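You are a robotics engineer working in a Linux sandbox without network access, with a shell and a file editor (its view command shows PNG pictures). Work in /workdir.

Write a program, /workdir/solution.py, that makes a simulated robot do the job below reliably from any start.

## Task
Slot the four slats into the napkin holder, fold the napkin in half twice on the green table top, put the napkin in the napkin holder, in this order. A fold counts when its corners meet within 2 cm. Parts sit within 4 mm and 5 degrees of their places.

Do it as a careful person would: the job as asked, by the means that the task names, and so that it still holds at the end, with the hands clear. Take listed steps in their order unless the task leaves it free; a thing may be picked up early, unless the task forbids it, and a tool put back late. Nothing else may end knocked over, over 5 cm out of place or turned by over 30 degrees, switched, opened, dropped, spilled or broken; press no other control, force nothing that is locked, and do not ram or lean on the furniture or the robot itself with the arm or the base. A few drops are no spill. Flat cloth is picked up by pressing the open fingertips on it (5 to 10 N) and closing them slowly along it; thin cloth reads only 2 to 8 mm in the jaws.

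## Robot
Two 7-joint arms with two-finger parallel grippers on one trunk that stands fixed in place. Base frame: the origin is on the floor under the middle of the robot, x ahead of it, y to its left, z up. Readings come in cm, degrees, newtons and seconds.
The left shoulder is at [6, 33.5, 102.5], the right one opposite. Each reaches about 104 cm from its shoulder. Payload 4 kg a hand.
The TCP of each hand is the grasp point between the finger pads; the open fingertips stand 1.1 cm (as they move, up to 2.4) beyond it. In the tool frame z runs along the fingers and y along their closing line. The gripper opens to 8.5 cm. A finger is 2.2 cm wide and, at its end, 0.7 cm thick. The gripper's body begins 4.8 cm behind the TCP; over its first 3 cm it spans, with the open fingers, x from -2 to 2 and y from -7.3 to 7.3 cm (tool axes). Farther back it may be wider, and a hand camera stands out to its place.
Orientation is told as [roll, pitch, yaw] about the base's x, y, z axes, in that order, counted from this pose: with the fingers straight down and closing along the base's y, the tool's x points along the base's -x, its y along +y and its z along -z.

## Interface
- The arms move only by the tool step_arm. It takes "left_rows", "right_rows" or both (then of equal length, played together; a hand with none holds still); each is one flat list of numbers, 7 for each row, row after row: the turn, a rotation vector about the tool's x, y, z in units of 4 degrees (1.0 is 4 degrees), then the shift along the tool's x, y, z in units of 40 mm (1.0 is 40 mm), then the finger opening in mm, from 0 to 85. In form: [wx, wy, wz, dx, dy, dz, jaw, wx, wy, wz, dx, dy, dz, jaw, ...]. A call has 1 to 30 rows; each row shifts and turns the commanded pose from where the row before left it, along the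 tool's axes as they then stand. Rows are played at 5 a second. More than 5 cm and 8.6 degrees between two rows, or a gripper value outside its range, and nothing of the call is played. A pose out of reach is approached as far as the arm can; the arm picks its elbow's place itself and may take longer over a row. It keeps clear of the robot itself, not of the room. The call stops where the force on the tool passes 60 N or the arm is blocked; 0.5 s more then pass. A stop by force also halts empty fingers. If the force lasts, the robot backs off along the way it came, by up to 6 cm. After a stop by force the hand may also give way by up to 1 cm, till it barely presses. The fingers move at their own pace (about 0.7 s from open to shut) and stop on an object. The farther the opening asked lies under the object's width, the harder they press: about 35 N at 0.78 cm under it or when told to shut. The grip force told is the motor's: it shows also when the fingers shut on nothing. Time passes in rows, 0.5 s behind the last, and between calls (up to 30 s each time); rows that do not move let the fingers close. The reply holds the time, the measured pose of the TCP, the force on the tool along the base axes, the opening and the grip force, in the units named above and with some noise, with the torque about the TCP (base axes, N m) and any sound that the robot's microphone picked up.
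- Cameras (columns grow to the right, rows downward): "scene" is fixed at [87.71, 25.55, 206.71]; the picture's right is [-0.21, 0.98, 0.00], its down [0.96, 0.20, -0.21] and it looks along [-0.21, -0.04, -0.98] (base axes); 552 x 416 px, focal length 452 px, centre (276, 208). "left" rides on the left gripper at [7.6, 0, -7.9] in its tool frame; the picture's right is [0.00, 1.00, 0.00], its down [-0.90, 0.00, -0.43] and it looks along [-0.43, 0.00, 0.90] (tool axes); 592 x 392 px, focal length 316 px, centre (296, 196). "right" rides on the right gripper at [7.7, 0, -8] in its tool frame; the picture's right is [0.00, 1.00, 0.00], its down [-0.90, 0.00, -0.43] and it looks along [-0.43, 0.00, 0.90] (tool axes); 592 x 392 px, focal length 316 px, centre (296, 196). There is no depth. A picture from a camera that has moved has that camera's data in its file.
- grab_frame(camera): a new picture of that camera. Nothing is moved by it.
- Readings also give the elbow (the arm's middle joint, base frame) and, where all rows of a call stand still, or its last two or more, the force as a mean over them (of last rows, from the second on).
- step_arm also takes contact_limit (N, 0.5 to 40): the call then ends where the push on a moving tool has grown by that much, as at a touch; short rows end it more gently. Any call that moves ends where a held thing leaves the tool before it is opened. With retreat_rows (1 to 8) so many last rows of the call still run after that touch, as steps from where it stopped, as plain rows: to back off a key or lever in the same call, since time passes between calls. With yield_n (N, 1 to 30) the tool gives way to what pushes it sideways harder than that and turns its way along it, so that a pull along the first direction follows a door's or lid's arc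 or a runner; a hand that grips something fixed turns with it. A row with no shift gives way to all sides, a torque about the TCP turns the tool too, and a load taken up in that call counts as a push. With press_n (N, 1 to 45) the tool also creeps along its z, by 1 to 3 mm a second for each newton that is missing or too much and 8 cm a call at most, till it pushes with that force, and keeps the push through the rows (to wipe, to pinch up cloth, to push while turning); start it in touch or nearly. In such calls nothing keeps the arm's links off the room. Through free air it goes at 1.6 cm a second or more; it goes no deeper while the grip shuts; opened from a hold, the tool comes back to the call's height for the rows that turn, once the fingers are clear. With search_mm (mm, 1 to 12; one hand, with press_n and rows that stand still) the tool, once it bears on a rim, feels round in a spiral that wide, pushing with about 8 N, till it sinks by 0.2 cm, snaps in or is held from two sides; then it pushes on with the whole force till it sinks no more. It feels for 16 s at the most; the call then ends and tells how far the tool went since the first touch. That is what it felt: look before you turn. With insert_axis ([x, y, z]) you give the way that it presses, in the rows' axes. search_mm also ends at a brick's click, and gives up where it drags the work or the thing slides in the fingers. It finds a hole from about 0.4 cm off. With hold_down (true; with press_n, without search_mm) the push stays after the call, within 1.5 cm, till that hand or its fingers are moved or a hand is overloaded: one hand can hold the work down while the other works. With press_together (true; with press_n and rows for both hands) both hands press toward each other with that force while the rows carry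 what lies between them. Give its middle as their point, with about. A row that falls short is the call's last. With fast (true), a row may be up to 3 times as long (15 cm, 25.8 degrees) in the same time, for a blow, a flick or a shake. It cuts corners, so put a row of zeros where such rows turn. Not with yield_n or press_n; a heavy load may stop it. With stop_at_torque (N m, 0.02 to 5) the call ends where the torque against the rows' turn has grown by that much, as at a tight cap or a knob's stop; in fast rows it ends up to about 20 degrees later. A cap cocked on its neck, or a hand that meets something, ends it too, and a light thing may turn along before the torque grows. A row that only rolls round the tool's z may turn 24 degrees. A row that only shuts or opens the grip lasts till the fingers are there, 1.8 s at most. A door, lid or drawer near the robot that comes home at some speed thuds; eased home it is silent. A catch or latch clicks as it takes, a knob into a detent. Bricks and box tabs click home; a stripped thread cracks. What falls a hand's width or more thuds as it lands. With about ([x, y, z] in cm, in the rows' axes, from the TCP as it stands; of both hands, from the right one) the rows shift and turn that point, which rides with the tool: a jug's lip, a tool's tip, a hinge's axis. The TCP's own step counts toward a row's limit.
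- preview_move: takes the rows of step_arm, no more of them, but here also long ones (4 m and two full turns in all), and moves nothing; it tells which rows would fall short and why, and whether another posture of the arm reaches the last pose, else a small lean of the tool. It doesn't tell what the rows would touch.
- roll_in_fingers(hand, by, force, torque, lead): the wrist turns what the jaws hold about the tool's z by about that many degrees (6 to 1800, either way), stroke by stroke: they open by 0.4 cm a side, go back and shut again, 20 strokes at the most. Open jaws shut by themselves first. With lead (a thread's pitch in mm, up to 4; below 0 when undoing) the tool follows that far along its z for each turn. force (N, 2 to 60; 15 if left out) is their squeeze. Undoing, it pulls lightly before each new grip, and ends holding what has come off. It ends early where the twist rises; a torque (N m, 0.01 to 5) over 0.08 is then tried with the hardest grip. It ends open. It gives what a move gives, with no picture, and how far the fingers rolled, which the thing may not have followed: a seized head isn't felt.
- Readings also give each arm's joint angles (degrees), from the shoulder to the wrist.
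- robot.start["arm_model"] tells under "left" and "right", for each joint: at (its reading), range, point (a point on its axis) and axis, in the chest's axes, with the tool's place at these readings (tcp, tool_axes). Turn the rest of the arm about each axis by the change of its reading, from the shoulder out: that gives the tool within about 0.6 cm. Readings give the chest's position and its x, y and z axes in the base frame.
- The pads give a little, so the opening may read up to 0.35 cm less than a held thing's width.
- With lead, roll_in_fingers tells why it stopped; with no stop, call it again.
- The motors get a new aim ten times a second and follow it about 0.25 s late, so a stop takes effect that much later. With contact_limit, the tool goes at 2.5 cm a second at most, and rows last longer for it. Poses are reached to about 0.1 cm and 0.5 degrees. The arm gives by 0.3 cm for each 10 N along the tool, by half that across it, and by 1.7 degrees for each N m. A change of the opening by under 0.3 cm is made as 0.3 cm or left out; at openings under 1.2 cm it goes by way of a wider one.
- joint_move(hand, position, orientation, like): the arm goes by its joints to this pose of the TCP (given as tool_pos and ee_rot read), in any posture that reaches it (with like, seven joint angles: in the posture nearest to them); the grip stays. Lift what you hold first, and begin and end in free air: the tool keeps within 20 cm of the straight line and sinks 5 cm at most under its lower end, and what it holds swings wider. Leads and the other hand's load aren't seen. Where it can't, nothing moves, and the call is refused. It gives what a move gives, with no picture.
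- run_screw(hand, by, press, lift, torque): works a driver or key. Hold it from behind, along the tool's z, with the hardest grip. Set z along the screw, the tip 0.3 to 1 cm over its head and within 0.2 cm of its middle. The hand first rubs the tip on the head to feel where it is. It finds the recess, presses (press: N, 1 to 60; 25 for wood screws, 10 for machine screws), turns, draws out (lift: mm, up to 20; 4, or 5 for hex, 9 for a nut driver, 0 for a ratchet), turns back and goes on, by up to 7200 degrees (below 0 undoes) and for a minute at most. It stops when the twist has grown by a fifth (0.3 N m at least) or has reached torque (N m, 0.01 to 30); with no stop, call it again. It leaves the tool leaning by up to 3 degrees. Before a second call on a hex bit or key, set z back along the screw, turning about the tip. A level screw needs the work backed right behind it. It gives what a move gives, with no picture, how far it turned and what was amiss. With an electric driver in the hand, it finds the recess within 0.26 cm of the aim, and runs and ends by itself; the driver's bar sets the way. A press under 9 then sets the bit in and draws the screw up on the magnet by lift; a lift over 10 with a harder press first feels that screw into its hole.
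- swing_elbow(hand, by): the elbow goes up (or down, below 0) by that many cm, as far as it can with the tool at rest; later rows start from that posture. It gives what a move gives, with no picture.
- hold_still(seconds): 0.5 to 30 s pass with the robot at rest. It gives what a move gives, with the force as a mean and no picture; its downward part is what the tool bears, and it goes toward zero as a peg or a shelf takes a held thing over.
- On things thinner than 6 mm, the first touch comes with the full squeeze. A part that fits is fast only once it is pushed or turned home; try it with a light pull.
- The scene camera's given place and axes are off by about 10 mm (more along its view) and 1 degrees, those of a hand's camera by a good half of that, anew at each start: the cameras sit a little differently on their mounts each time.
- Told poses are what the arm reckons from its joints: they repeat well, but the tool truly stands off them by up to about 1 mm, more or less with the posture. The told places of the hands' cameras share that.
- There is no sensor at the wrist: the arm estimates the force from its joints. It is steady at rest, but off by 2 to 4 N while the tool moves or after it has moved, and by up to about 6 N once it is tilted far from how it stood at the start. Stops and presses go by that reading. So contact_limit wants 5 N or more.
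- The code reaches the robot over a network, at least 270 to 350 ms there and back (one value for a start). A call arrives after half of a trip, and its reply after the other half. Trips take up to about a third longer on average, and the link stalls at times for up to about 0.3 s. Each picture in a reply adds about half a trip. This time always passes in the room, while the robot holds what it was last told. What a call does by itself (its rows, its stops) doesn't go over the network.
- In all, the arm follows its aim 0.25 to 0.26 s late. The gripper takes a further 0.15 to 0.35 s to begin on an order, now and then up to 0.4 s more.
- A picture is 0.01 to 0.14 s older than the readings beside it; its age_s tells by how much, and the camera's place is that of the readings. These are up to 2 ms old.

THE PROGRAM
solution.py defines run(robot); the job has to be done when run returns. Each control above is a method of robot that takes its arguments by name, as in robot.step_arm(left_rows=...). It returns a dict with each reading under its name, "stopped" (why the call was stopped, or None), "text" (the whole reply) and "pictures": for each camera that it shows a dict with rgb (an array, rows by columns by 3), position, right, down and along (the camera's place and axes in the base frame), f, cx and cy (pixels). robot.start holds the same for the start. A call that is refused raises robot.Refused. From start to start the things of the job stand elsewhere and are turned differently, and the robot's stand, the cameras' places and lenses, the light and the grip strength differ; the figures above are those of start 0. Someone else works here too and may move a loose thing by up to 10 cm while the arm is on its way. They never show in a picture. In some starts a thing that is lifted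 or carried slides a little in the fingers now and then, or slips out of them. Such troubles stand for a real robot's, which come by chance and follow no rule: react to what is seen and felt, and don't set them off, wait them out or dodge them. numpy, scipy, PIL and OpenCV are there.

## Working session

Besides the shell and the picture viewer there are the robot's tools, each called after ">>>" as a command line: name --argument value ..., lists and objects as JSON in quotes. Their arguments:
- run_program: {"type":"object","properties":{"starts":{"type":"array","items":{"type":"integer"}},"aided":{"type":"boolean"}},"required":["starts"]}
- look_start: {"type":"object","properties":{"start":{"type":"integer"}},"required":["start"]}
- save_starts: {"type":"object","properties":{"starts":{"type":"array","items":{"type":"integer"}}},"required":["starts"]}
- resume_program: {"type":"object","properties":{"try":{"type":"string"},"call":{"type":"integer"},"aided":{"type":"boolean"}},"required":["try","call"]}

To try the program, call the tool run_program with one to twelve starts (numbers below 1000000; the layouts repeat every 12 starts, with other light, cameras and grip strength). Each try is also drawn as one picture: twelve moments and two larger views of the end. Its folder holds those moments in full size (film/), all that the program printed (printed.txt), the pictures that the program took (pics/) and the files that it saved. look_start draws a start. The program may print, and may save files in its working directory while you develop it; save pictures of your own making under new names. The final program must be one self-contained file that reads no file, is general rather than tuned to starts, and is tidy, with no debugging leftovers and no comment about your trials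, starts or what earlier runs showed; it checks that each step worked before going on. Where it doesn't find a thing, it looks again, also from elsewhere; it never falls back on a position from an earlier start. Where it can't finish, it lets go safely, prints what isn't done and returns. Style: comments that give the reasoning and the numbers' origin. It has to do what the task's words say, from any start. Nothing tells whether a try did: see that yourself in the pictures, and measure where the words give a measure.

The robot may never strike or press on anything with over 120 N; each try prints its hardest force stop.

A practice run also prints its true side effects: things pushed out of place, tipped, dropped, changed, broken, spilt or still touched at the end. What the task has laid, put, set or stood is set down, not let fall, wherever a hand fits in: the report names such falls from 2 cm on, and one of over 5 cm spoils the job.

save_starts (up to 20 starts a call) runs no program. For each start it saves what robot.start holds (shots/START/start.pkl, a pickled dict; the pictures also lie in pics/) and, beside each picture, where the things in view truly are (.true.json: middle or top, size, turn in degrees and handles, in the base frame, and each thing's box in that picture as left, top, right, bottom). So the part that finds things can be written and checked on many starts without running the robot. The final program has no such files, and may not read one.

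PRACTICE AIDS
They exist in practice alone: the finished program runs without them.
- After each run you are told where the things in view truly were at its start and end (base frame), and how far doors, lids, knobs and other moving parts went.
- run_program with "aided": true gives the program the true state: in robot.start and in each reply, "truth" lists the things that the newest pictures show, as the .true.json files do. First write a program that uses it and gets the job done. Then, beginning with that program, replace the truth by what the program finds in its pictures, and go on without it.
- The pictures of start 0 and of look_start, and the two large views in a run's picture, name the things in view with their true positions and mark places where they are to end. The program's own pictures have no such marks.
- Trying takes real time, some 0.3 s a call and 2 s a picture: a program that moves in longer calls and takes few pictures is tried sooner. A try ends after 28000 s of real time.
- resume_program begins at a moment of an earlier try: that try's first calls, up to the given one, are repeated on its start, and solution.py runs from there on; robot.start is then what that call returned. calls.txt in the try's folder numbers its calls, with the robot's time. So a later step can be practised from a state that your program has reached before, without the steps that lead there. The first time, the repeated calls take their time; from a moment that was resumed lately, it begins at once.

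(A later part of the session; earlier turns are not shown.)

View /workdir/m_hand.png

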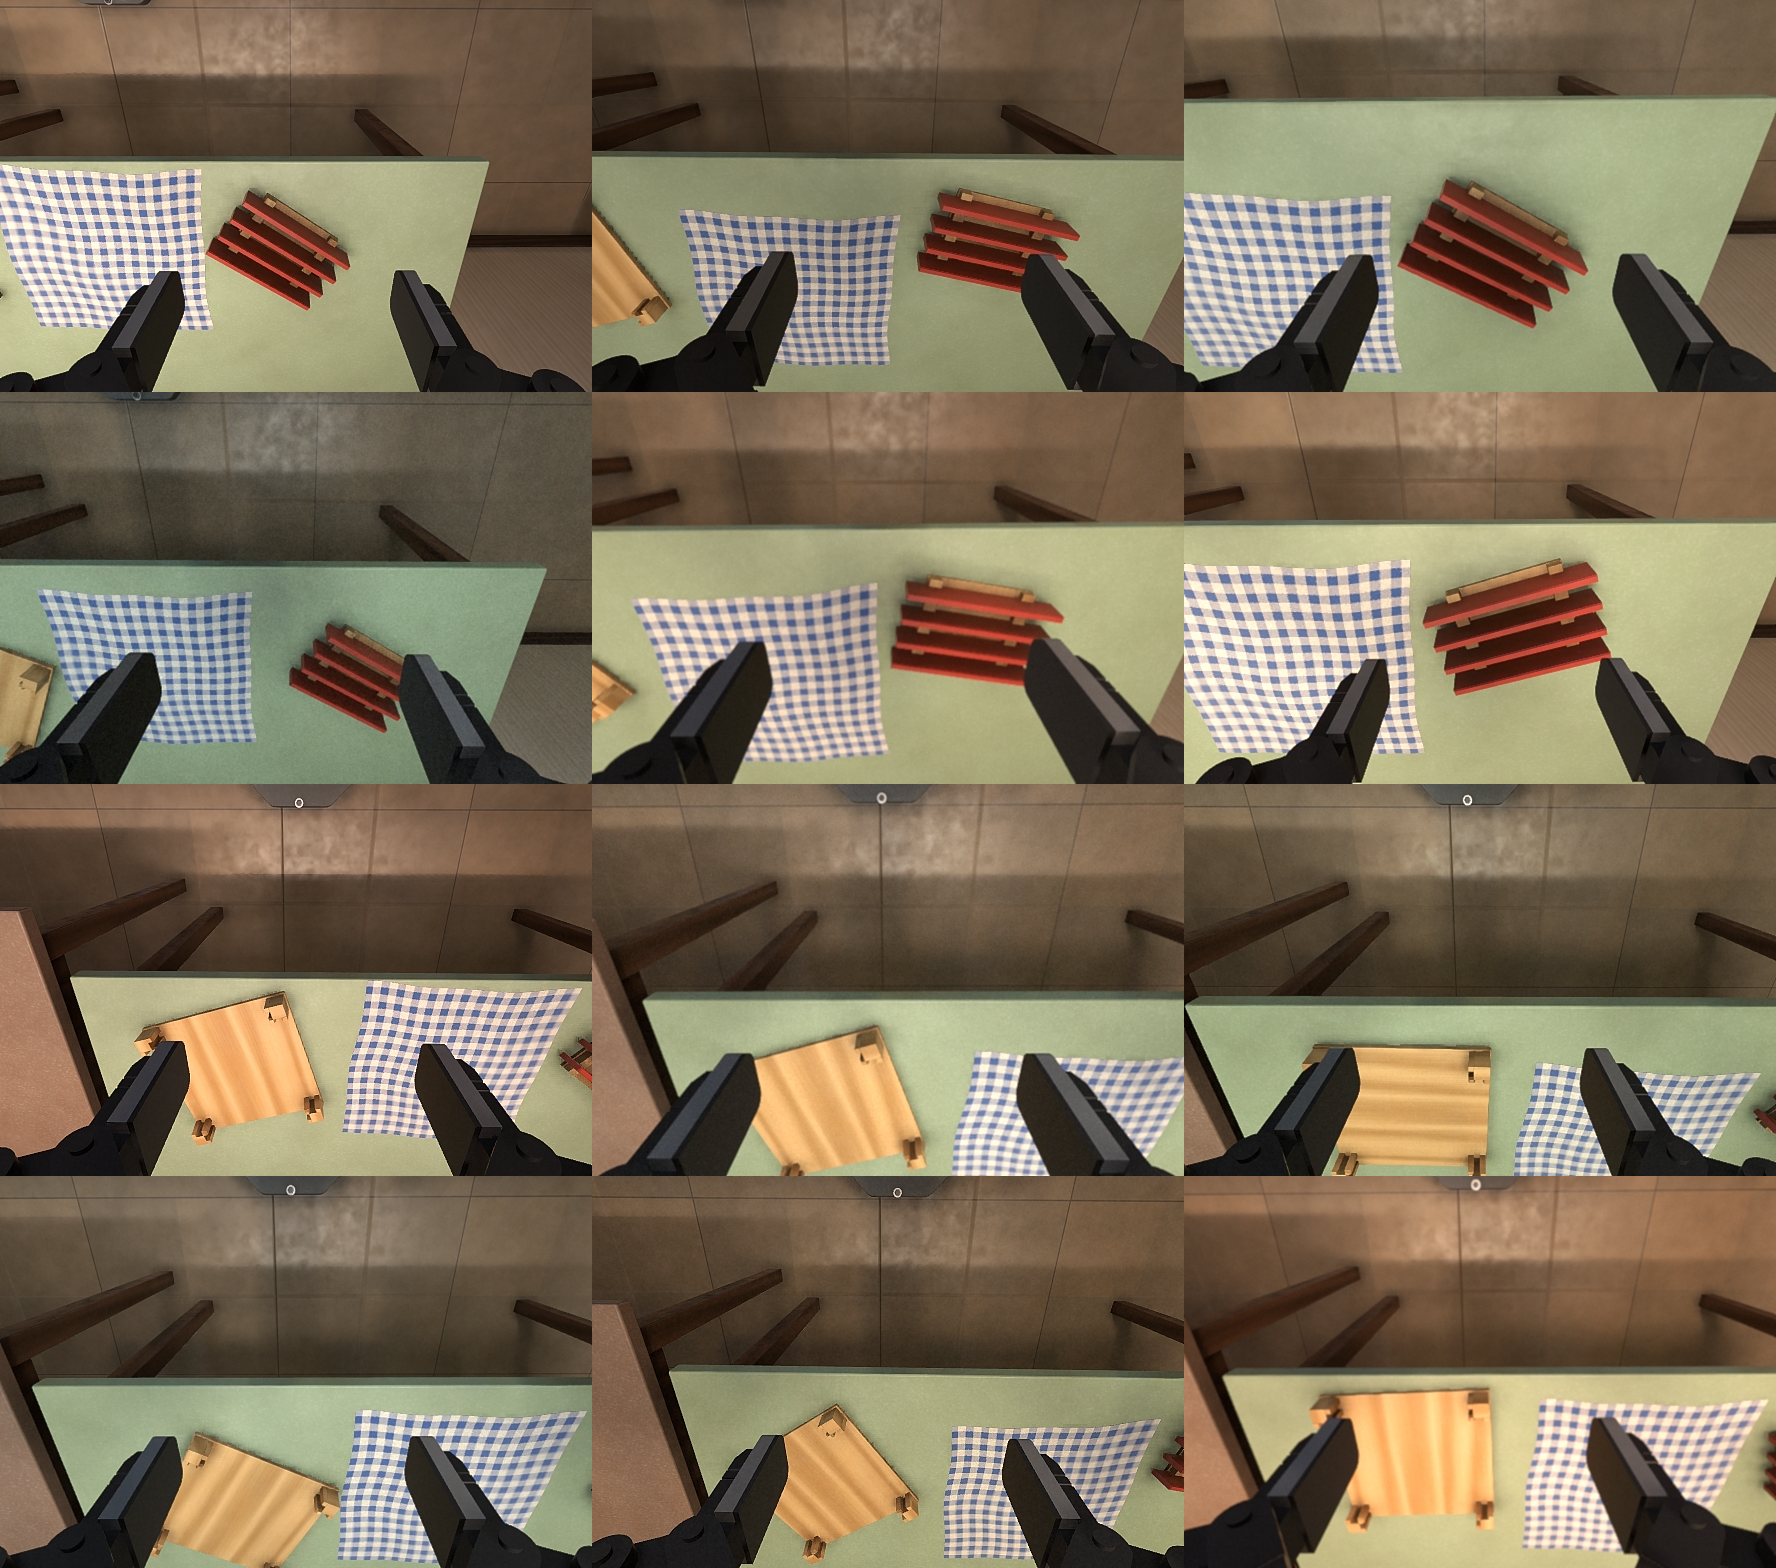

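View /workdir/z.png

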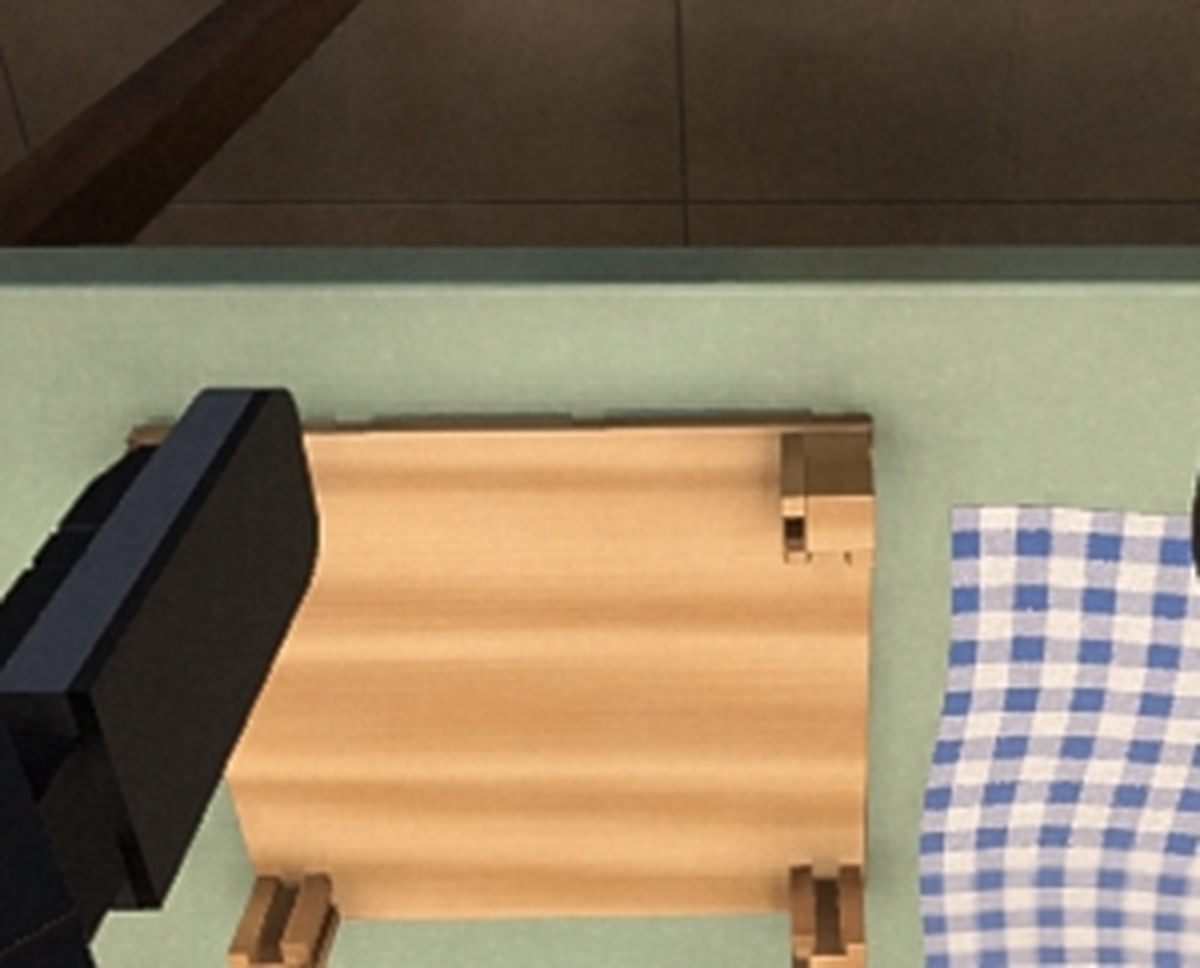

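```bash
mkdir -p /workdir/dev && cd /workdir && cat > dev/base0.py <<'EOF'
import math, pickle
import numpy as np
import cv2
from scipy.spatial.transform import Rotation as Rot
R0=np.diag([-1.,1.,-1.])
def rot(rpy): return Rot.from_euler('xyz',rpy,degrees=True).as_matrix()@R0
def down(yaw,tilt=0): return Rot.from_euler('z',yaw,degrees=True).as_matrix()@Rot.from_euler('y',tilt,degrees=True).as_matrix()@R0
class Bot:
    def __init__(s,robot):
        s.r=robot; s.last=robot.start; s.jaw={'left':85.,'right':85.}; s.log=[]
    def pose(s,h): return np.array(s.last[h+'_tool_pos']),rot(s.last[h+'_ee_rot'])
    def rows(s,h,way,step=4.,turn=8.):
        p,R=s.pose(h); out=[]
        for w in way:
            q,Q=w[0],w[1]; jaw=w[2] if len(w)>2 else s.jaw[h]
            q=np.array(q,float)
            rv=Rot.from_matrix(R.T@Q).as_rotvec(degrees=True)
            n=max(1,math.ceil(np.linalg.norm(q-p)/step),math.ceil(np.linalg.norm(rv)/turn))
            d=(q-p)/n
            for i in range(n):
                out.append(list(rv/n/4)+list(R.T@d/4)+[jaw])
                R=R@Rot.from_rotvec(rv/n,degrees=True).as_matrix()
            p=q; s.jaw[h]=jaw
        return out
    def play(s,h,rows,**kw):
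        for i in range(0,len(rows),30):
            s.last=s.r.step_arm(**{h+'_rows':[float(x) for r in rows[i:i+30] for x in r]},**kw)
            if s.last['stopped']: print('STOP',s.last['stopped']); break
        return s.last
    def go(s,h,p,R,jaw=None,step=4.,**kw):
        return s.play(h,s.rows(h,[(p,R,s.jaw[h] if jaw is None else jaw)],step),**kw)
    def grab(s,c):
        r=s.r.grab_frame(camera=c); s.log.append(r); return r['pictures'][c]
EOF
cat dev/base0.py > solution.py; cat >> solution.py <<'EOF'
def run(robot):
    b=Bot(robot)
    T=robot.start['truth']
    print(T)
    if isinstance(T,dict): T=T['things']
    H=[t for t in T if t['name']=='napkin holder' and 'centre' in t][0]
    c=np.array(H['centre']); yaw=(H['yaw']+45)%90-45
    Rz=Rot.from_euler('z',yaw,degrees=True).as_matrix()
    def look(h,target,dist,yaw,tilt):
        R=down(yaw,tilt)
        along=R@np.array([-.43,0,.903]); cam=np.array(target)-along*dist
        p=cam-R@np.array([7.7,0,-8])
        r=b.go(h,p,R)
        print('want',p.round(2),yaw,tilt); print(r['text']); print(list(r['pictures']))
        r=b.grab(h)
        print(b.log[-1]['text'])
    look('right',[c[0],c[1],75],32,yaw,25)
    for sx,sy in [(1,1),(-1,1),(-1,-1)]:
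        q=c+Rz@np.array([sx*10.5,sy*10.5,0]); q[2]=78.2
        look('right',q,16,yaw,25)
    q=c+Rz@np.array([10.5,-10.5,0]); q[2]=78.2
    look('right',q,17,yaw,0)
    look('right',q,17,yaw-45,0)
    B=[t for t in T if t['name']=='slotted block'][0]
    c=np.array(B['centre']); yaw=(B['yaw']+90)%180-90
    look('left',[c[0],c[1],78],25,yaw+90,25)
    look('left',[c[0],c[1],78],22,yaw+180 if yaw<0 else yaw,0)
    pickle.dump(b.log,open('log.pkl','wb'))
EOF
```

```text
(no output)
```

>>> run_program --starts '[0]' --aided true

```text
start 0: the program ran to its end; ended at 24 s after 16 calls; force stops 0; side effects: none; picture: runs/002_start0/film.png
truly, at the start (base frame, cm): napkin holder middle [66.6, -10.3, 76.1], turned -163.0 degrees; side slat middle [60.1, 56.7, 76.6], turned -126.0 degrees; side slat middle [62.8, 54.7, 76.6], turned -126.0 degrees; side slat middle [65.6, 52.7, 76.6], turned -126.0 degrees; side slat middle [68.3, 50.7, 76.6], turned -126.0 degrees; napkin middle [67.0, 25.1, 74.0], its own corners [[51.0, 42.4, 74.1], [50.0, 10.1, 74.1], [82.2, 8.5, 74.1], [83.2, 40.8, 74.1]], 100% lying open; green table top top [79.8, 25.0, 74.0], turned -90.0 degrees; napkin holder top [66.6, -10.3, 75.0], turned -163.0 degrees; slotted block middle [64.2, 53.7, 74.9], turned -126.0 degrees
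truly, at the end (base frame, cm): napkin holder middle [66.6, -10.3, 76.1], turned -163.0 degrees; side slat middle [60.1, 56.7, 76.6], turned -126.0 degrees; side slat middle [62.8, 54.7, 76.6], turned -126.0 degrees; side slat middle [65.6, 52.7, 76.6], turned -126.0 degrees; side slat middle [68.3, 50.7, 76.6], turned -126.0 degrees; napkin middle [67.0, 25.1, 74.0], its own corners [[51.0, 42.4, 74.1], [50.0, 10.1, 74.1], [82.2, 8.5, 74.1], [83.2, 40.8, 74.1]], 100% lying open; green table top top [79.8, 25.0, 74.0], turned -90.0 degrees; napkin holder top [66.6, -10.3, 75.0], turned -163.0 degrees; slotted block middle [64.2, 53.7, 74.9], turned -126.0 degrees; green cased muffin middle [64.3, -61.5, 77.1], turned -160.0 degrees; green cased muffin middle [56.3, -61.5, 77.1], turned 12.0 degrees
]
right_tool_pos: [69.25, -20.46, 84.38]
right_ee_rot: [-1.5, 15.1, 9.4]
right_contact_force: [0.1, -1.0, 0.2]
right_torque: [0.08, -0.05, 0.18]
right_width: 8.51
right_gripper_force: 0.1
right_joint angles: [12.2, 82.1, -117.5, 2.1, 117.6, 114.0, 175.6]
right_elbow: [46.99, -25.61, 108.79]
right hand out of reach, approached as far as the arm can: row 2 (row 2: joint 4, 7 at its end (1 is at the shoulder); short by 1.7 cm and 6.0 degrees)
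right joints allow a turn about the tool's z of: [350.0, 0.0]
chest position: [0.0, 0.0, 102.47]
chest axes: [[1.0, 0.0, 0.0], [0.0, 1.0, 0.0], [0.0, 0.0, 1.0]]
[]
taken
want [61.45 55.7  92.5 ] 144.0 25
time: 20.7
left_tool_pos: [52.31, 55.69, 100.85]
left_ee_rot: [-9.4, 11.6, 68.0]
left_contact_force: [1.8, -0.8, 0.0]
left_torque: [0.01, 0.26, 0.06]
left_width: 8.51
left_gripper_force: 0.0
left_joint angles: [1.0, 59.5, 97.0, 72.2, -70.7, 117.4, -175.3]
left_elbow: [42.59, 33.61, 123.3]
left hand out of reach, approached as far as the arm can: row 10 (row 10: joint 6, 7 at its end (1 is at the shoulder); short by 1.0 cm and 6.0 degrees)
right_tool_pos: [69.28, -20.46, 84.39]
right_ee_rot: [-1.5, 15.1, 9.5]
right_contact_force: [0.4, -1.0, -0.3]
right_torque: [0.15, 0.08, 0.11]
right_width: 8.51
right_gripper_force: 0.1
right_joint angles: [12.5, 81.9, -117.4, 1.2, 117.7, 113.8, 176.2]
right_elbow: [46.9, -25.4, 108.99]
left joints allow a turn about the tool's z of: [360.0, 0.0]
chest position: [0.01, 0.0, 102.47]
chest axes: [[1.0, -0.0001, -0.0001], [0.0001, 1.0, 0.0], [0.0001, 0.0, 1.0]]
[]
taken
want [63.17 52.28 89.87] 54.0 0
time: 23.1
left_tool_pos: [61.52, 52.68, 91.25]
left_ee_rot: [-1.7, 1.3, 55.4]
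left_contact_force: [-1.2, -1.6, 1.5]
left_torque: [0.27, -0.05, 0.18]
left_width: 8.51
left_gripper_force: 0.0
left_joint angles: [7.8, 80.3, 114.2, 66.9, -92.0, 117.4, -175.1]
left_elbow: [47.4, 28.8, 109.02]
left hand out of reach, approached as far as the arm can: row 4 (row 4: joint 6, 7 at its end (1 is at the shoulder); short by 2.1 cm and 2.0 degrees)
right_tool_pos: [69.27, -20.47, 84.38]
right_ee_rot: [-1.5, 15.1, 9.5]
right_contact_force: [1.0, -0.4, -0.4]
right_torque: [0.19, 0.11, 0.12]
right_width: 8.51
right_gripper_force: 0.1
right_joint angles: [12.5, 81.9, -117.5, 1.2, 117.7, 113.8, 176.2]
right_elbow: [46.9, -25.4, 108.99]
left joints allow a turn about the tool's z of: [350.0, 0.0]
chest position: [0.0, 0.0, 102.47]
chest axes: [[1.0, -0.0001, 0.0], [0.0001, 1.0, 0.0], [0.0, 0.0, 1.0]]
[]
taken
```

```bash
cd /workdir; ls -R runs/002_start0; cat runs/002_start0/calls.txt | cut -c1-200; grep -v "^chest\|^left_\(c\|t\|w\|g\|el\)\|^right_\(c\|to[r]\|w\|g\|el\)" runs/002_start0/printed.txt | cut -c1-1500 | head -70
```

```text
runs/002_start0:
calls.txt
film
film.png
log.pkl
pics
printed.txt
solution.py

runs/002_start0/film:
00_0s.png
01_0s.png
02_5s.png
03_5s.png
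04_10s.png
05_10s.png
06_17s.png
07_17s.png
08_23s.png
09_23s.png
10_24s.png
11_24s.png

runs/002_start0/pics:
000_left.json
000_left.png
000_right.json
000_right.png
000_scene.json
000_scene.png
002_right.json
002_right.png
004_right.json
004_right.png
007_right.json
007_right.png
010_right.json
010_right.png
012_right.json
012_right.png
015_right.json
015_right.png
017_left.json
017_left.png
020_left.json
020_left.png
1 2.6 s step_arm
2 3.0 s grab_frame
3 4.7 s step_arm
4 5.1 s grab_frame
5 7.8 s step_arm
6 8.2 s grab_frame
7 10.5 s step_arm
8 10.8 s grab_frame
9 14.2 s step_arm
10 14.5 s grab_frame
11 16.9 s step_arm
12 17.3 s grab_frame
13 20.7 s step_arm
14 21.1 s grab_frame
15 23.1 s step_arm
16 23.5 s grab_frame
[{'name': 'napkin holder', 'centre': [66.6, -10.3, 76.1], 'size': [24.0, 24.0, 4.2], 'yaw': -163.0, 'tilt': 0, 'foot_top_z': [74.0, 78.2]}, {'name': 'side slat', 'centre': [60.1, 56.7, 76.6], 'size': [19.3, 0.9, 4.0], 'yaw': -126.0, 'tilt': 0, 'foot_top_z': [74.6, 78.6]}, {'name': 'side slat', 'centre': [62.8, 54.7, 76.6], 'size': [19.3, 0.9, 4.0], 'yaw': -126.0, 'tilt': 0, 'foot_top_z': [74.6, 78.6]}, {'name': 'side slat', 'centre': [65.6, 52.7, 76.6], 'size': [19.3, 0.9, 4.0], 'yaw': -126.0, 'tilt': 0, 'foot_top_z': [74.6, 78.6]}, {'name': 'side slat', 'centre': [68.3, 50.7, 76.6], 'size': [19.3, 0.9, 4.0], 'yaw': -126.0, 'tilt': 0, 'foot_top_z': [74.6, 78.6]}, {'name': 'napkin', 'centre': [67.0, 25.1, 74.0], 'corners': [[50.0, 10.1, 74.1], [82.2, 8.5, 74.1], [83.2, 40.8, 74.1], [51.0, 42.4, 74.1]], 'top_z': 74.1, 'own_corners': [[51.0, 42.4, 74.1], [50.0, 10.1, 74.1], [82.2, 8.5, 74.1], [83.2, 40.8, 74.1]], 'lies_open': 1.0}, {'name': 'green table top', 'top': [79.8, 25.0, 74.0], 'size': [119.0, 59.0], 'yaw': -90.0}, {'name': 'napkin holder', 'top': [66.6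, -10.3, 75.0], 'size': [19.4, 19.4], 'yaw': -163.0}, {'name': 'slotted block', 'centre': [64.2, 53.7, 74.9], 'size': [14.0, 13.2, 1.8], 'yaw': -126.0, 'tilt': 0, 'foot_top_z': [74.0, 75.8]}]
want [69.79 -9.32 96.5 ] 17.0 25
time: 2.6
left_ee_rot: [0.0, 0.0, 0.0]
left_joint angles: [-3.4, 19.8, 41.2, 78.3, -12.9, 86.6, -136.4]
right_tool_pos: [58.94, -6.32, 100.8]
right_ee_rot: [-0.6, 14.7, 11.4]
right_joint angles: [23.0, 60.4, -15.5, 17.0, 9.8, 117.4, 162.4]
right hand out of reach, approached as far as the arm can: row 7 (row 7: joint 6 at its end (1 is at the shoulder); short by 4.1 cm and 5.0 degrees)
right joints allow a turn about the tool's z of: [340.0, -10.0]
[]
taken
want [76.89  3.83 83.7 ] 17.0 25
time: 4.7
left_ee_rot: [0.0, 0.0, 0.0]
left_joint angles: [-3.4, 19.7, 41.2, 78.4, -12.9, 86.6, -136.4]
right_tool_pos: [59.35, -6.04, 100.03]
right_ee_rot: [-0.1, 14.8, 11.5]
right_joint angles: [24.3, 61.1, -4.7, 15.9, 0.3, 117.3, 164.5]
right hand out of reach, approached as far as the arm can: row 1 (row 1: joint 6 at its end (1 is at the shoulder); short by 3.0 cm and 2.0 degrees)
right joints allow a turn about the tool's z of: [340.0, -10.0]
[]
taken
want [56.81 -2.31 83.7 ] 17.0 25
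time: 7.8
left_ee_rot: [0.0, 0.0, 0.0]
left_joint angles: [-3.4, 19.7, 41.2, 78.3, -12.9, 86.6, -136.4]
right_tool_pos: [56.92, -2.3, 83.75]
right_ee_rot: [0.1, 24.9, 17.0]
right_joint angles: [27.6, 75.7, -6.3, 16.6, 0.5, 112.0, 166.5]
right joints allow a turn about the tool's z of: [350.0, -10.0]
[]
taken
want [ 62.95 -22.4   83.7 ] 17.0 25
time: 10.5
left_ee_rot: [0.0, 0.0, 0.0]
left_joint angles: [-3.4, 19.8, 41.2, 78.3, -12.9, 86.6, -136.4]
right_tool_pos: [63.0, -22.5, 83.85]
right_ee_rot: [0.2, 24.9, 17.0]
right_joint angles: [4.3, 74.9, -42.2, 25.7, 38.5, 110.5, 175.4]
right joints allow a turn about the tool's z of: [360.0, 0.0]
[]
taken
want [ 80.08 -17.16  85.55] 17.0 0
time: 14.2
left_ee_rot: [0.0, 0.0, 0.0]
left_joint angles: [-3.4, 19.8, 41.2, 78.3, -12.9, 86.6, -136.4]
right_tool_pos: [67.35, -21.05, 84.1]
right_ee_rot: [-0.2, 17.9, 17.0]
right_joint angles: [6.8, 83.6, -102.7, 14.8, 99.3, 117.3, 175.2]
right hand out of reach, approached as far as the arm can: row 2 (row 2: joint 6, 7 at its end (1 is at the shoulder); short by 2.6 cm and 3.0 degrees)
right joints allow a turn about the tool's z of: [350.0, 0.0]
[]
taken
want [ 80.06 -17.45  85.55] -28.0 0
time: 16.9
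left_ee_rot: [0.0, 0.0, 0.0]
left_joint angles: [-3.4, 19.7, 41.2, 78.4, -12.9, 86.6, -136.4]
right_tool_pos: [69.25, -20.46, 84.38]
right_ee_rot: [-1.5, 15.1, 9.4]
right_joint angles: [12.2, 82.1, -117.5, 2.1, 117.6, 114.0, 175.6]
right hand out of reach, approached as far as the arm can: row 2 (row 2: joint 4, 7 at its end (1 is at the shoulder); short by 1.7 cm and 6.0 degrees)
right joints allow a turn about the tool's z of: [350.0, 0.0]
[]
taken
want [61.45 55.7  92.5 ] 144.0 25
time: 20.7
left_ee_rot: [-9.4, 11.6, 68.0]
left_joint angles: [1.0, 59.5, 97.0, 72.2, -70.7, 117.4, -175.3]
left hand out of reach, approached as far as the arm can: row 10 (row 10: joint 6, 7 at its end (1 is at the shoulder); short by 1.0 cm and 6.0 degrees)
```

View /workdir/runs/002_start0/film.png

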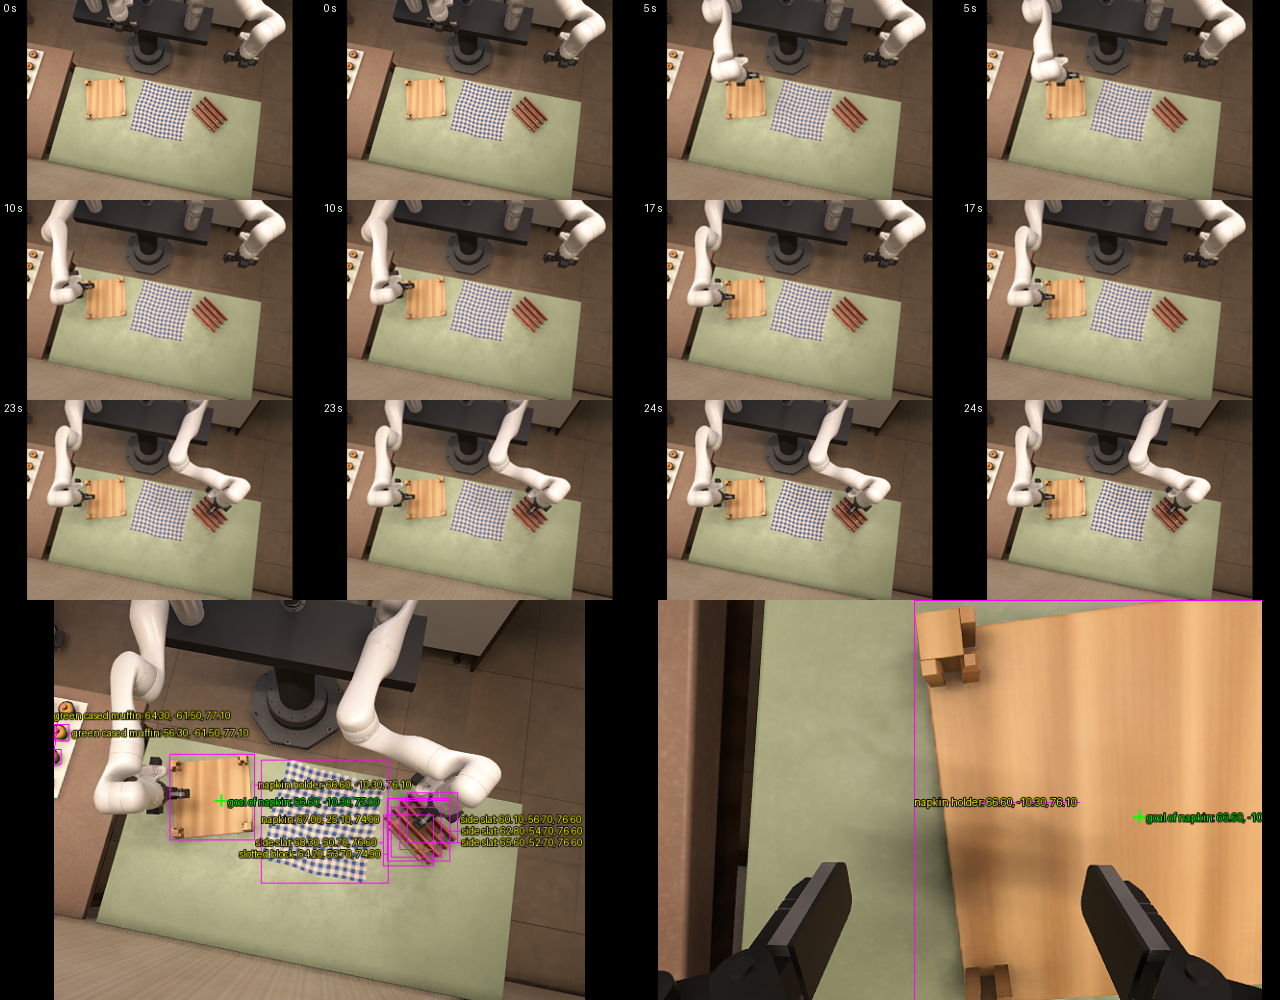

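```bash
cd /workdir; python3 -c "
from PIL import Image
W=Image.new('RGB',(592*3,392*3))
import glob
fs=sorted(glob.glob('runs/002_start0/pics/0*.png'))[3:]
for i,f in enumerate(fs):
    W.paste(Image.open(f),((i%3)*592,(i//3)*392))
W.save('/workdir/z.png')
"
```

```text
(no output)
```

View /workdir/z.png

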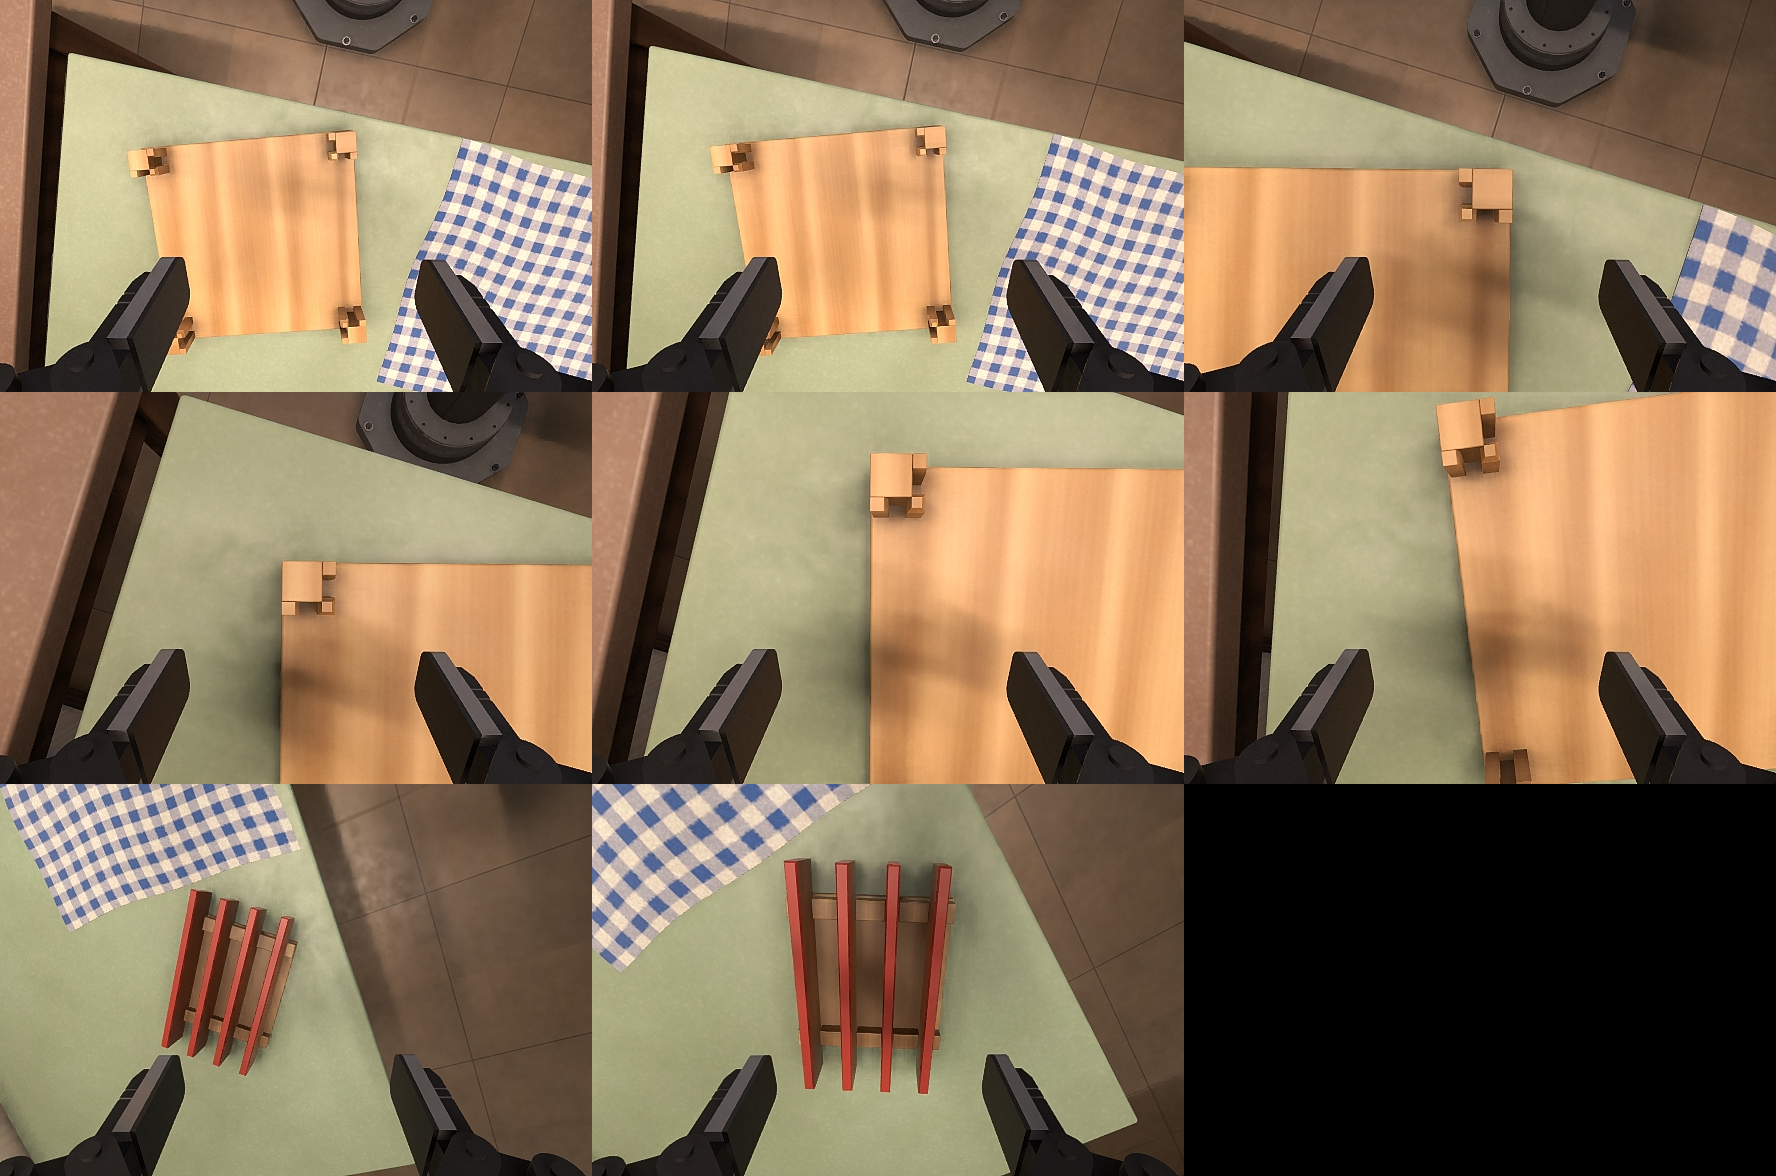

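```bash
cd /workdir; python3 -c "
from PIL import Image
W=Image.new('RGB',(1600,800))
W.paste(Image.open('runs/002_start0/pics/007_right.png').crop((255,155,345,245)).resize((800,800),Image.BICUBIC),(0,0))
W.paste(Image.open('runs/002_start0/pics/010_right.png').crop((265,150,355,240)).resize((800,800),Image.BICUBIC),(800,0))
W.save('/workdir/z.png')
"; cat runs/002_start0/pics/007_right.json runs/002_start0/pics/010_right.json; python3 - <<'EOF'
import pickle,numpy as np
for i in range(12):
    s=pickle.load(open(f'/workdir/shots/{i}/start.pkl','rb'))
    print(i,[ (np.array(s['pictures'][h]['position'])-s[h+'_tool_pos']).round(2).tolist()+s['pictures'][h]['along'].round(3).tolist()+[s['pictures'][h]['f']] for h in('left','right')],s['left_joint angles'],s['right_joint angles'])
EOF
```

```text
{"position": [53.38, -3.41, 94.19], "right": [-0.2901, 0.957, -0.0005], "down": [0.957, 0.29, 0.0105], "along": [0.0103, 0.0025, -0.9999], "f": 316.3, "cx": 296.0, "cy": 196.0, "age_s": 0.126}{"position": [59.45, -23.56, 94.21], "right": [-0.2892, 0.9573, -0.0057], "down": [0.9572, 0.2893, 0.009], "along": [0.0102, -0.0029, -1.0], "f": 316.3, "cx": 296.0, "cy": 196.0, "age_s": 0.123}0 [[-7.62, 0.0, 7.82, 0.43, -0.001, -0.903, 316.3], [-7.8, -0.06, 7.97, 0.43, -0.001, -0.903, 316.3]] [-3.4, 19.8, 41.2, 78.4, -12.9, 86.6, -136.4] [46.4, 19.9, 0.6, 74.1, -0.2, 86.0, 134.1]
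1 [[-7.66, 0.06, 7.9, 0.428, 0.0, -0.904, 316.3], [-7.7, -0.11, 7.94, 0.429, 0.002, -0.903, 316.3]] [27.2, 17.1, 60.5, 91.7, -15.0, 80.2, -145.2] [47.3, 23.2, -0.6, 81.1, 0.2, 75.6, 132.2]
2 [[-7.67, 0.03, 7.94, 0.432, -0.003, -0.902, 316.3], [-7.68, -0.06, 7.94, 0.433, -0.001, -0.901, 316.3]] [-1.5, 32.3, 41.4, 78.2, -21.4, 77.4, -137.0] [48.5, 24.6, 0.1, 81.7, 0.0, 73.7, 131.6]
3 [[-7.73, -0.06, 7.87, 0.431, 0.001, -0.902, 316.3], [-7.65, 0.09, 7.96, 0.429, 0.001, -0.903, 316.3]] [21.9, 11.3, 56.5, 90.3, -9.5, 83.4, -144.8] [44.8, 22.2, -3.3, 80.6, 1.3, 77.2, 131.9]
4 [[-7.73, -0.02, 7.89, 0.428, 0.0, -0.904, 316.3], [-7.61, 0.02, 7.98, 0.43, 0.0, -0.903, 316.3]] [17.9, 17.8, 41.8, 90.7, -12.1, 76.2, -154.6] [44.1, 18.8, -1.1, 78.5, 0.4, 82.7, 134.8]
5 [[-7.69, 0.04, 7.9, 0.429, -0.0, -0.903, 316.3], [-7.74, -0.08, 7.95, 0.43, 0.002, -0.903, 316.3]] [6.9, 29.1, 45.4, 85.6, -21.1, 74.2, -139.3] [47.1, 21.5, 0.4, 79.3, -0.1, 79.0, 133.3]
6 [[-7.74, 0.02, 7.86, 0.43, -0.001, -0.903, 316.3], [-7.56, 0.01, 7.93, 0.429, 0.0, -0.903, 316.3]] [-7.8, 31.2, 36.9, 73.2, -18.4, 81.5, -136.6] [47.1, 21.2, 0.8, 79.5, -0.3, 79.4, 133.8]
7 [[-7.72, 0.01, 7.92, 0.431, -0.0, -0.902, 316.3], [-7.65, -0.08, 7.96, 0.432, 0.0, -0.902, 316.3]] [-5.9, 28.7, 37.8, 71.8, -17.2, 85.0, -138.4] [44.1, 21.6, -2.9, 83.9, 1.1, 74.5, 132.9]
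8 [[-7.72, -0.02, 7.89, 0.43, 0.0, -0.903, 316.3], [-7.61, 0.03, 7.92, 0.43, 0.0, -0.903, 316.3]] [-1.0, 16.8, 31.0, 89.2, -8.8, 76.5, -147.0] [48.0, 24.9, -0.2, 84.3, 0.1, 70.7, 131.9]
9 [[-7.7, 0.0, 7.93, 0.432, 0.001, -0.902, 316.3], [-7.74, 0.0, 7.95, 0.431, 0.001, -0.902, 316.3]] [36.4, 25.1, 77.4, 84.3, -24.4, 89.7, -140.1] [46.7, 22.2, -0.2, 82.3, 0.1, 75.5, 133.1]
10 [[-7.67, -0.06, 7.91, 0.43, -0.001, -0.903, 316.3], [-7.75, 0.09, 7.95, 0.431, -0.0, -0.902, 316.3]] [-14.8, 15.7, 26.6, 86.0, -7.1, 80.0, -138.3] [47.6, 21.5, 0.9, 78.4, -0.4, 80.1, 133.4]
11 [[-7.76, -0.03, 7.88, 0.431, 0.002, -0.902, 316.3], [-7.6, 0.01, 7.94, 0.43, 0.002, -0.903, 316.3]] [-0.6, 6.2, 33.9, 95.2, -3.6, 79.5, -145.0] [48.0, 24.2, 0.0, 83.1, 0.0, 72.6, 132.0]
```

View /workdir/z.png

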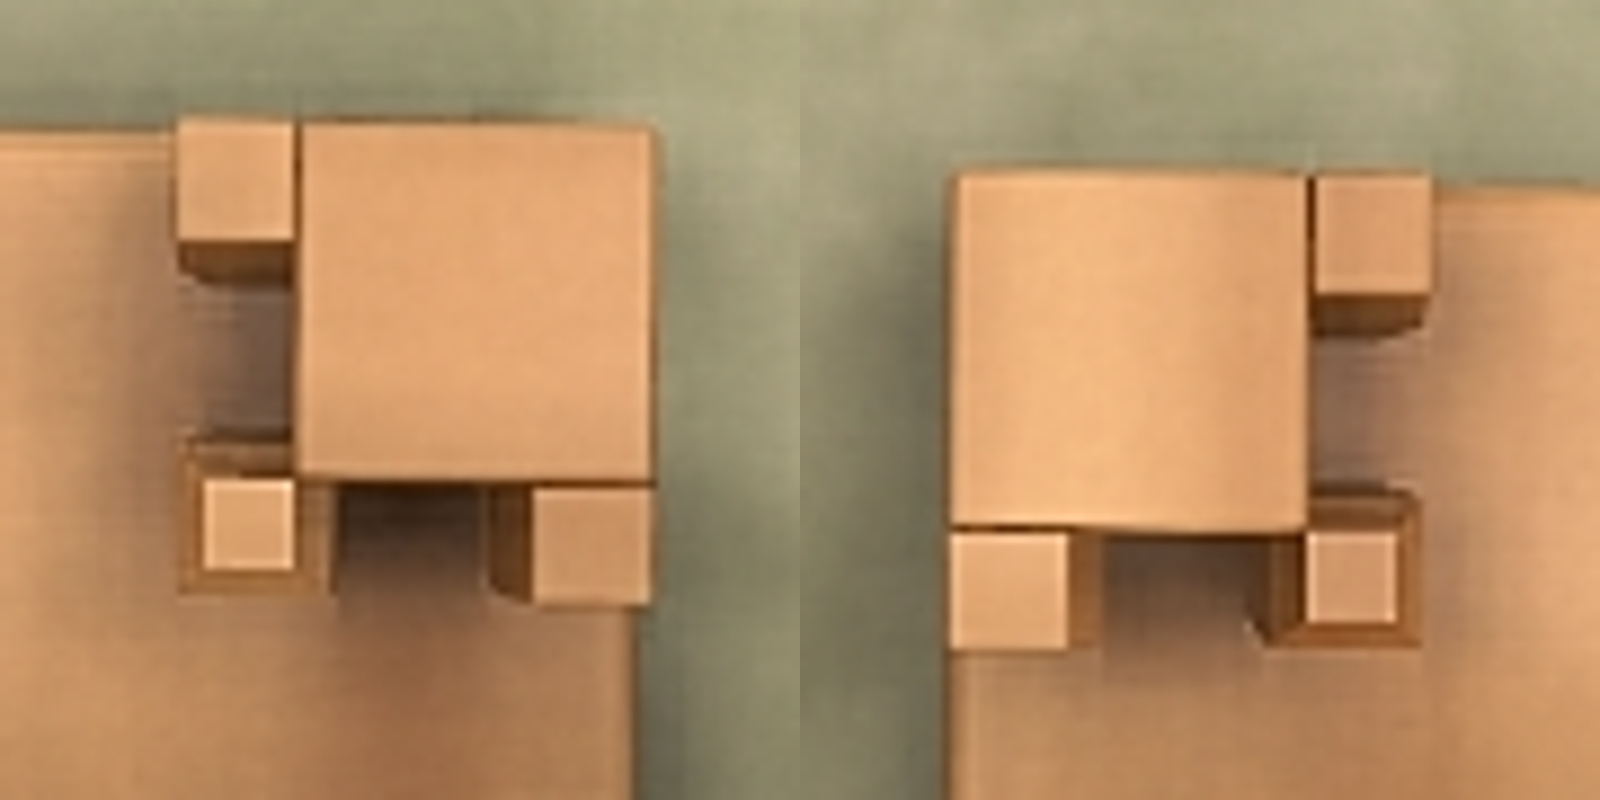

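```bash
cd /workdir; cat > dev/reach.py <<'EOF'
import json,numpy as np
for i in range(12):
    t=json.load(open(f'/workdir/shots/{i}/pics/000_scene.true.json'))['things']
    H=t[0]; c=np.array(H['centre'][:2]); yaw=(H['yaw']+45)%90-45
    out=f'{i:2d} {c} {yaw:4.0f} '
    for k in range(4):
        a=np.radians(yaw+90*k); n=np.array([np.cos(a),np.sin(a)]); u=np.array([-n[1],n[0]])
        m=c+10.55*n
        out+=' |'
        for h,s in (('L',np.array([6,33.5])),('R',np.array([6,-33.5]))):
            d=abs((m-s)@n); al=abs((m-s)@u)
            res=[]
            for off in (0,4):
                for th in range(0,70):
                    w=np.array([d,al-off-31*np.sin(np.radians(th)),78+31*np.cos(np.radians(th))-102.5])
                    if np.linalg.norm(w)<72.8: break
                else: th=-1
                res.append(th)
            out+=f' {h} d{d:3.0f} t{res[0]:2d}/{res[1]:2d}'
    print(out)
EOF
python3 dev/reach.py
```

```text
 0 [ 66.6 -10.3]   17  | L d 56 t25/17 R d 75 t-1/-1 | L d 49 t 0/ 0 R d 15 t 0/ 0 | L d 35 t 0/ 0 R d 54 t 0/ 0 | L d 70 t-1/45 R d  6 t 0/ 0
 1 [68.3 -7.4]   18  | L d 57 t26/18 R d 78 t-1/-1 | L d 48 t 0/ 0 R d 16 t 0/ 0 | L d 36 t 0/ 0 R d 57 t 0/ 0 | L d 69 t48/37 R d  5 t 0/ 0
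 2 [67.8 -7.4]   -1  | L d 73 t-1/-1 R d 72 t31/24 | L d 29 t 0/ 0 R d 38 t 0/ 0 | L d 52 t 0/ 0 R d 51 t 0/ 0 | L d 50 t20/12 R d 17 t 0/ 0
 3 [73.1 -8.2]  -27  | L d 89 t-1/-1 R d 59 t20/13 | L d  4 t12/ 5 R d 64 t25/18 | L d 68 t 0/ 0 R d 38 t 0/ 0 | L d 17 t16/ 8 R d 42 t 0/ 0
 4 [ 71.3 -13. ]   34  | L d 39 t26/19 R d 76 t-1/-1 | L d 65 t 0/ 0 R d  9 t 0/ 0 | L d 18 t 9/ 2 R d 55 t 0/ 0 | L d 86 t-1/-1 R d 30 t 0/ 0
 5 [64.1 -9.2]    2  | L d 67 t33/25 R d 69 t 3/ 0 | L d 34 t 0/ 0 R d 33 t 0/ 0 | L d 46 t 0/ 0 R d 48 t 0/ 0 | L d 55 t18/11 R d 12 t 0/ 0
 6 [70.8 -8.5]   28  | L d 48 t25/17 R d 80 t-1/-1 | L d 57 t 0/ 0 R d  2 t 0/ 0 | L d 27 t 1/ 0 R d 58 t 0/ 0 | L d 78 t-1/-1 R d 19 t 0/ 0
 7 [ 74.6 -11.8]  -15  | L d 89 t-1/-1 R d 71 t53/40 | L d 15 t14/ 6 R d 49 t14/ 7 | L d 67 t 0/ 0 R d 50 t 0/ 0 | L d 37 t30/22 R d 28 t 0/ 0
 8 [66.6 -6. ]    1  | L d 70 t47/36 R d 72 t27/20 | L d 30 t 0/ 0 R d 37 t 0/ 0 | L d 49 t 0/ 0 R d 51 t 0/ 0 | L d 51 t16/ 9 R d 16 t 0/ 0
 9 [ 72.5 -11.8]   18  | L d 60 t46/36 R d 81 t-1/-1 | L d 53 t 0/ 0 R d 11 t 0/ 0 | L d 39 t 5/ 0 R d 59 t 0/ 0 | L d 74 t-1/-1 R d 10 t 0/ 0
10 [71.2 -7.2]  -18  | L d 85 t-1/-1 R d 64 t22/15 | L d  8 t 5/ 0 R d 56 t14/ 7 | L d 64 t 0/ 0 R d 43 t 0/ 0 | L d 29 t16/ 8 R d 35 t 0/ 0
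11 [69.6 -6.3]   -5  | L d 77 t-1/-1 R d 72 t39/30 | L d 24 t 0/ 0 R d 43 t 6/ 0 | L d 56 t 0/ 0 R d 50 t 0/ 0 | L d 45 t18/11 R d 22 t 0/ 0
```

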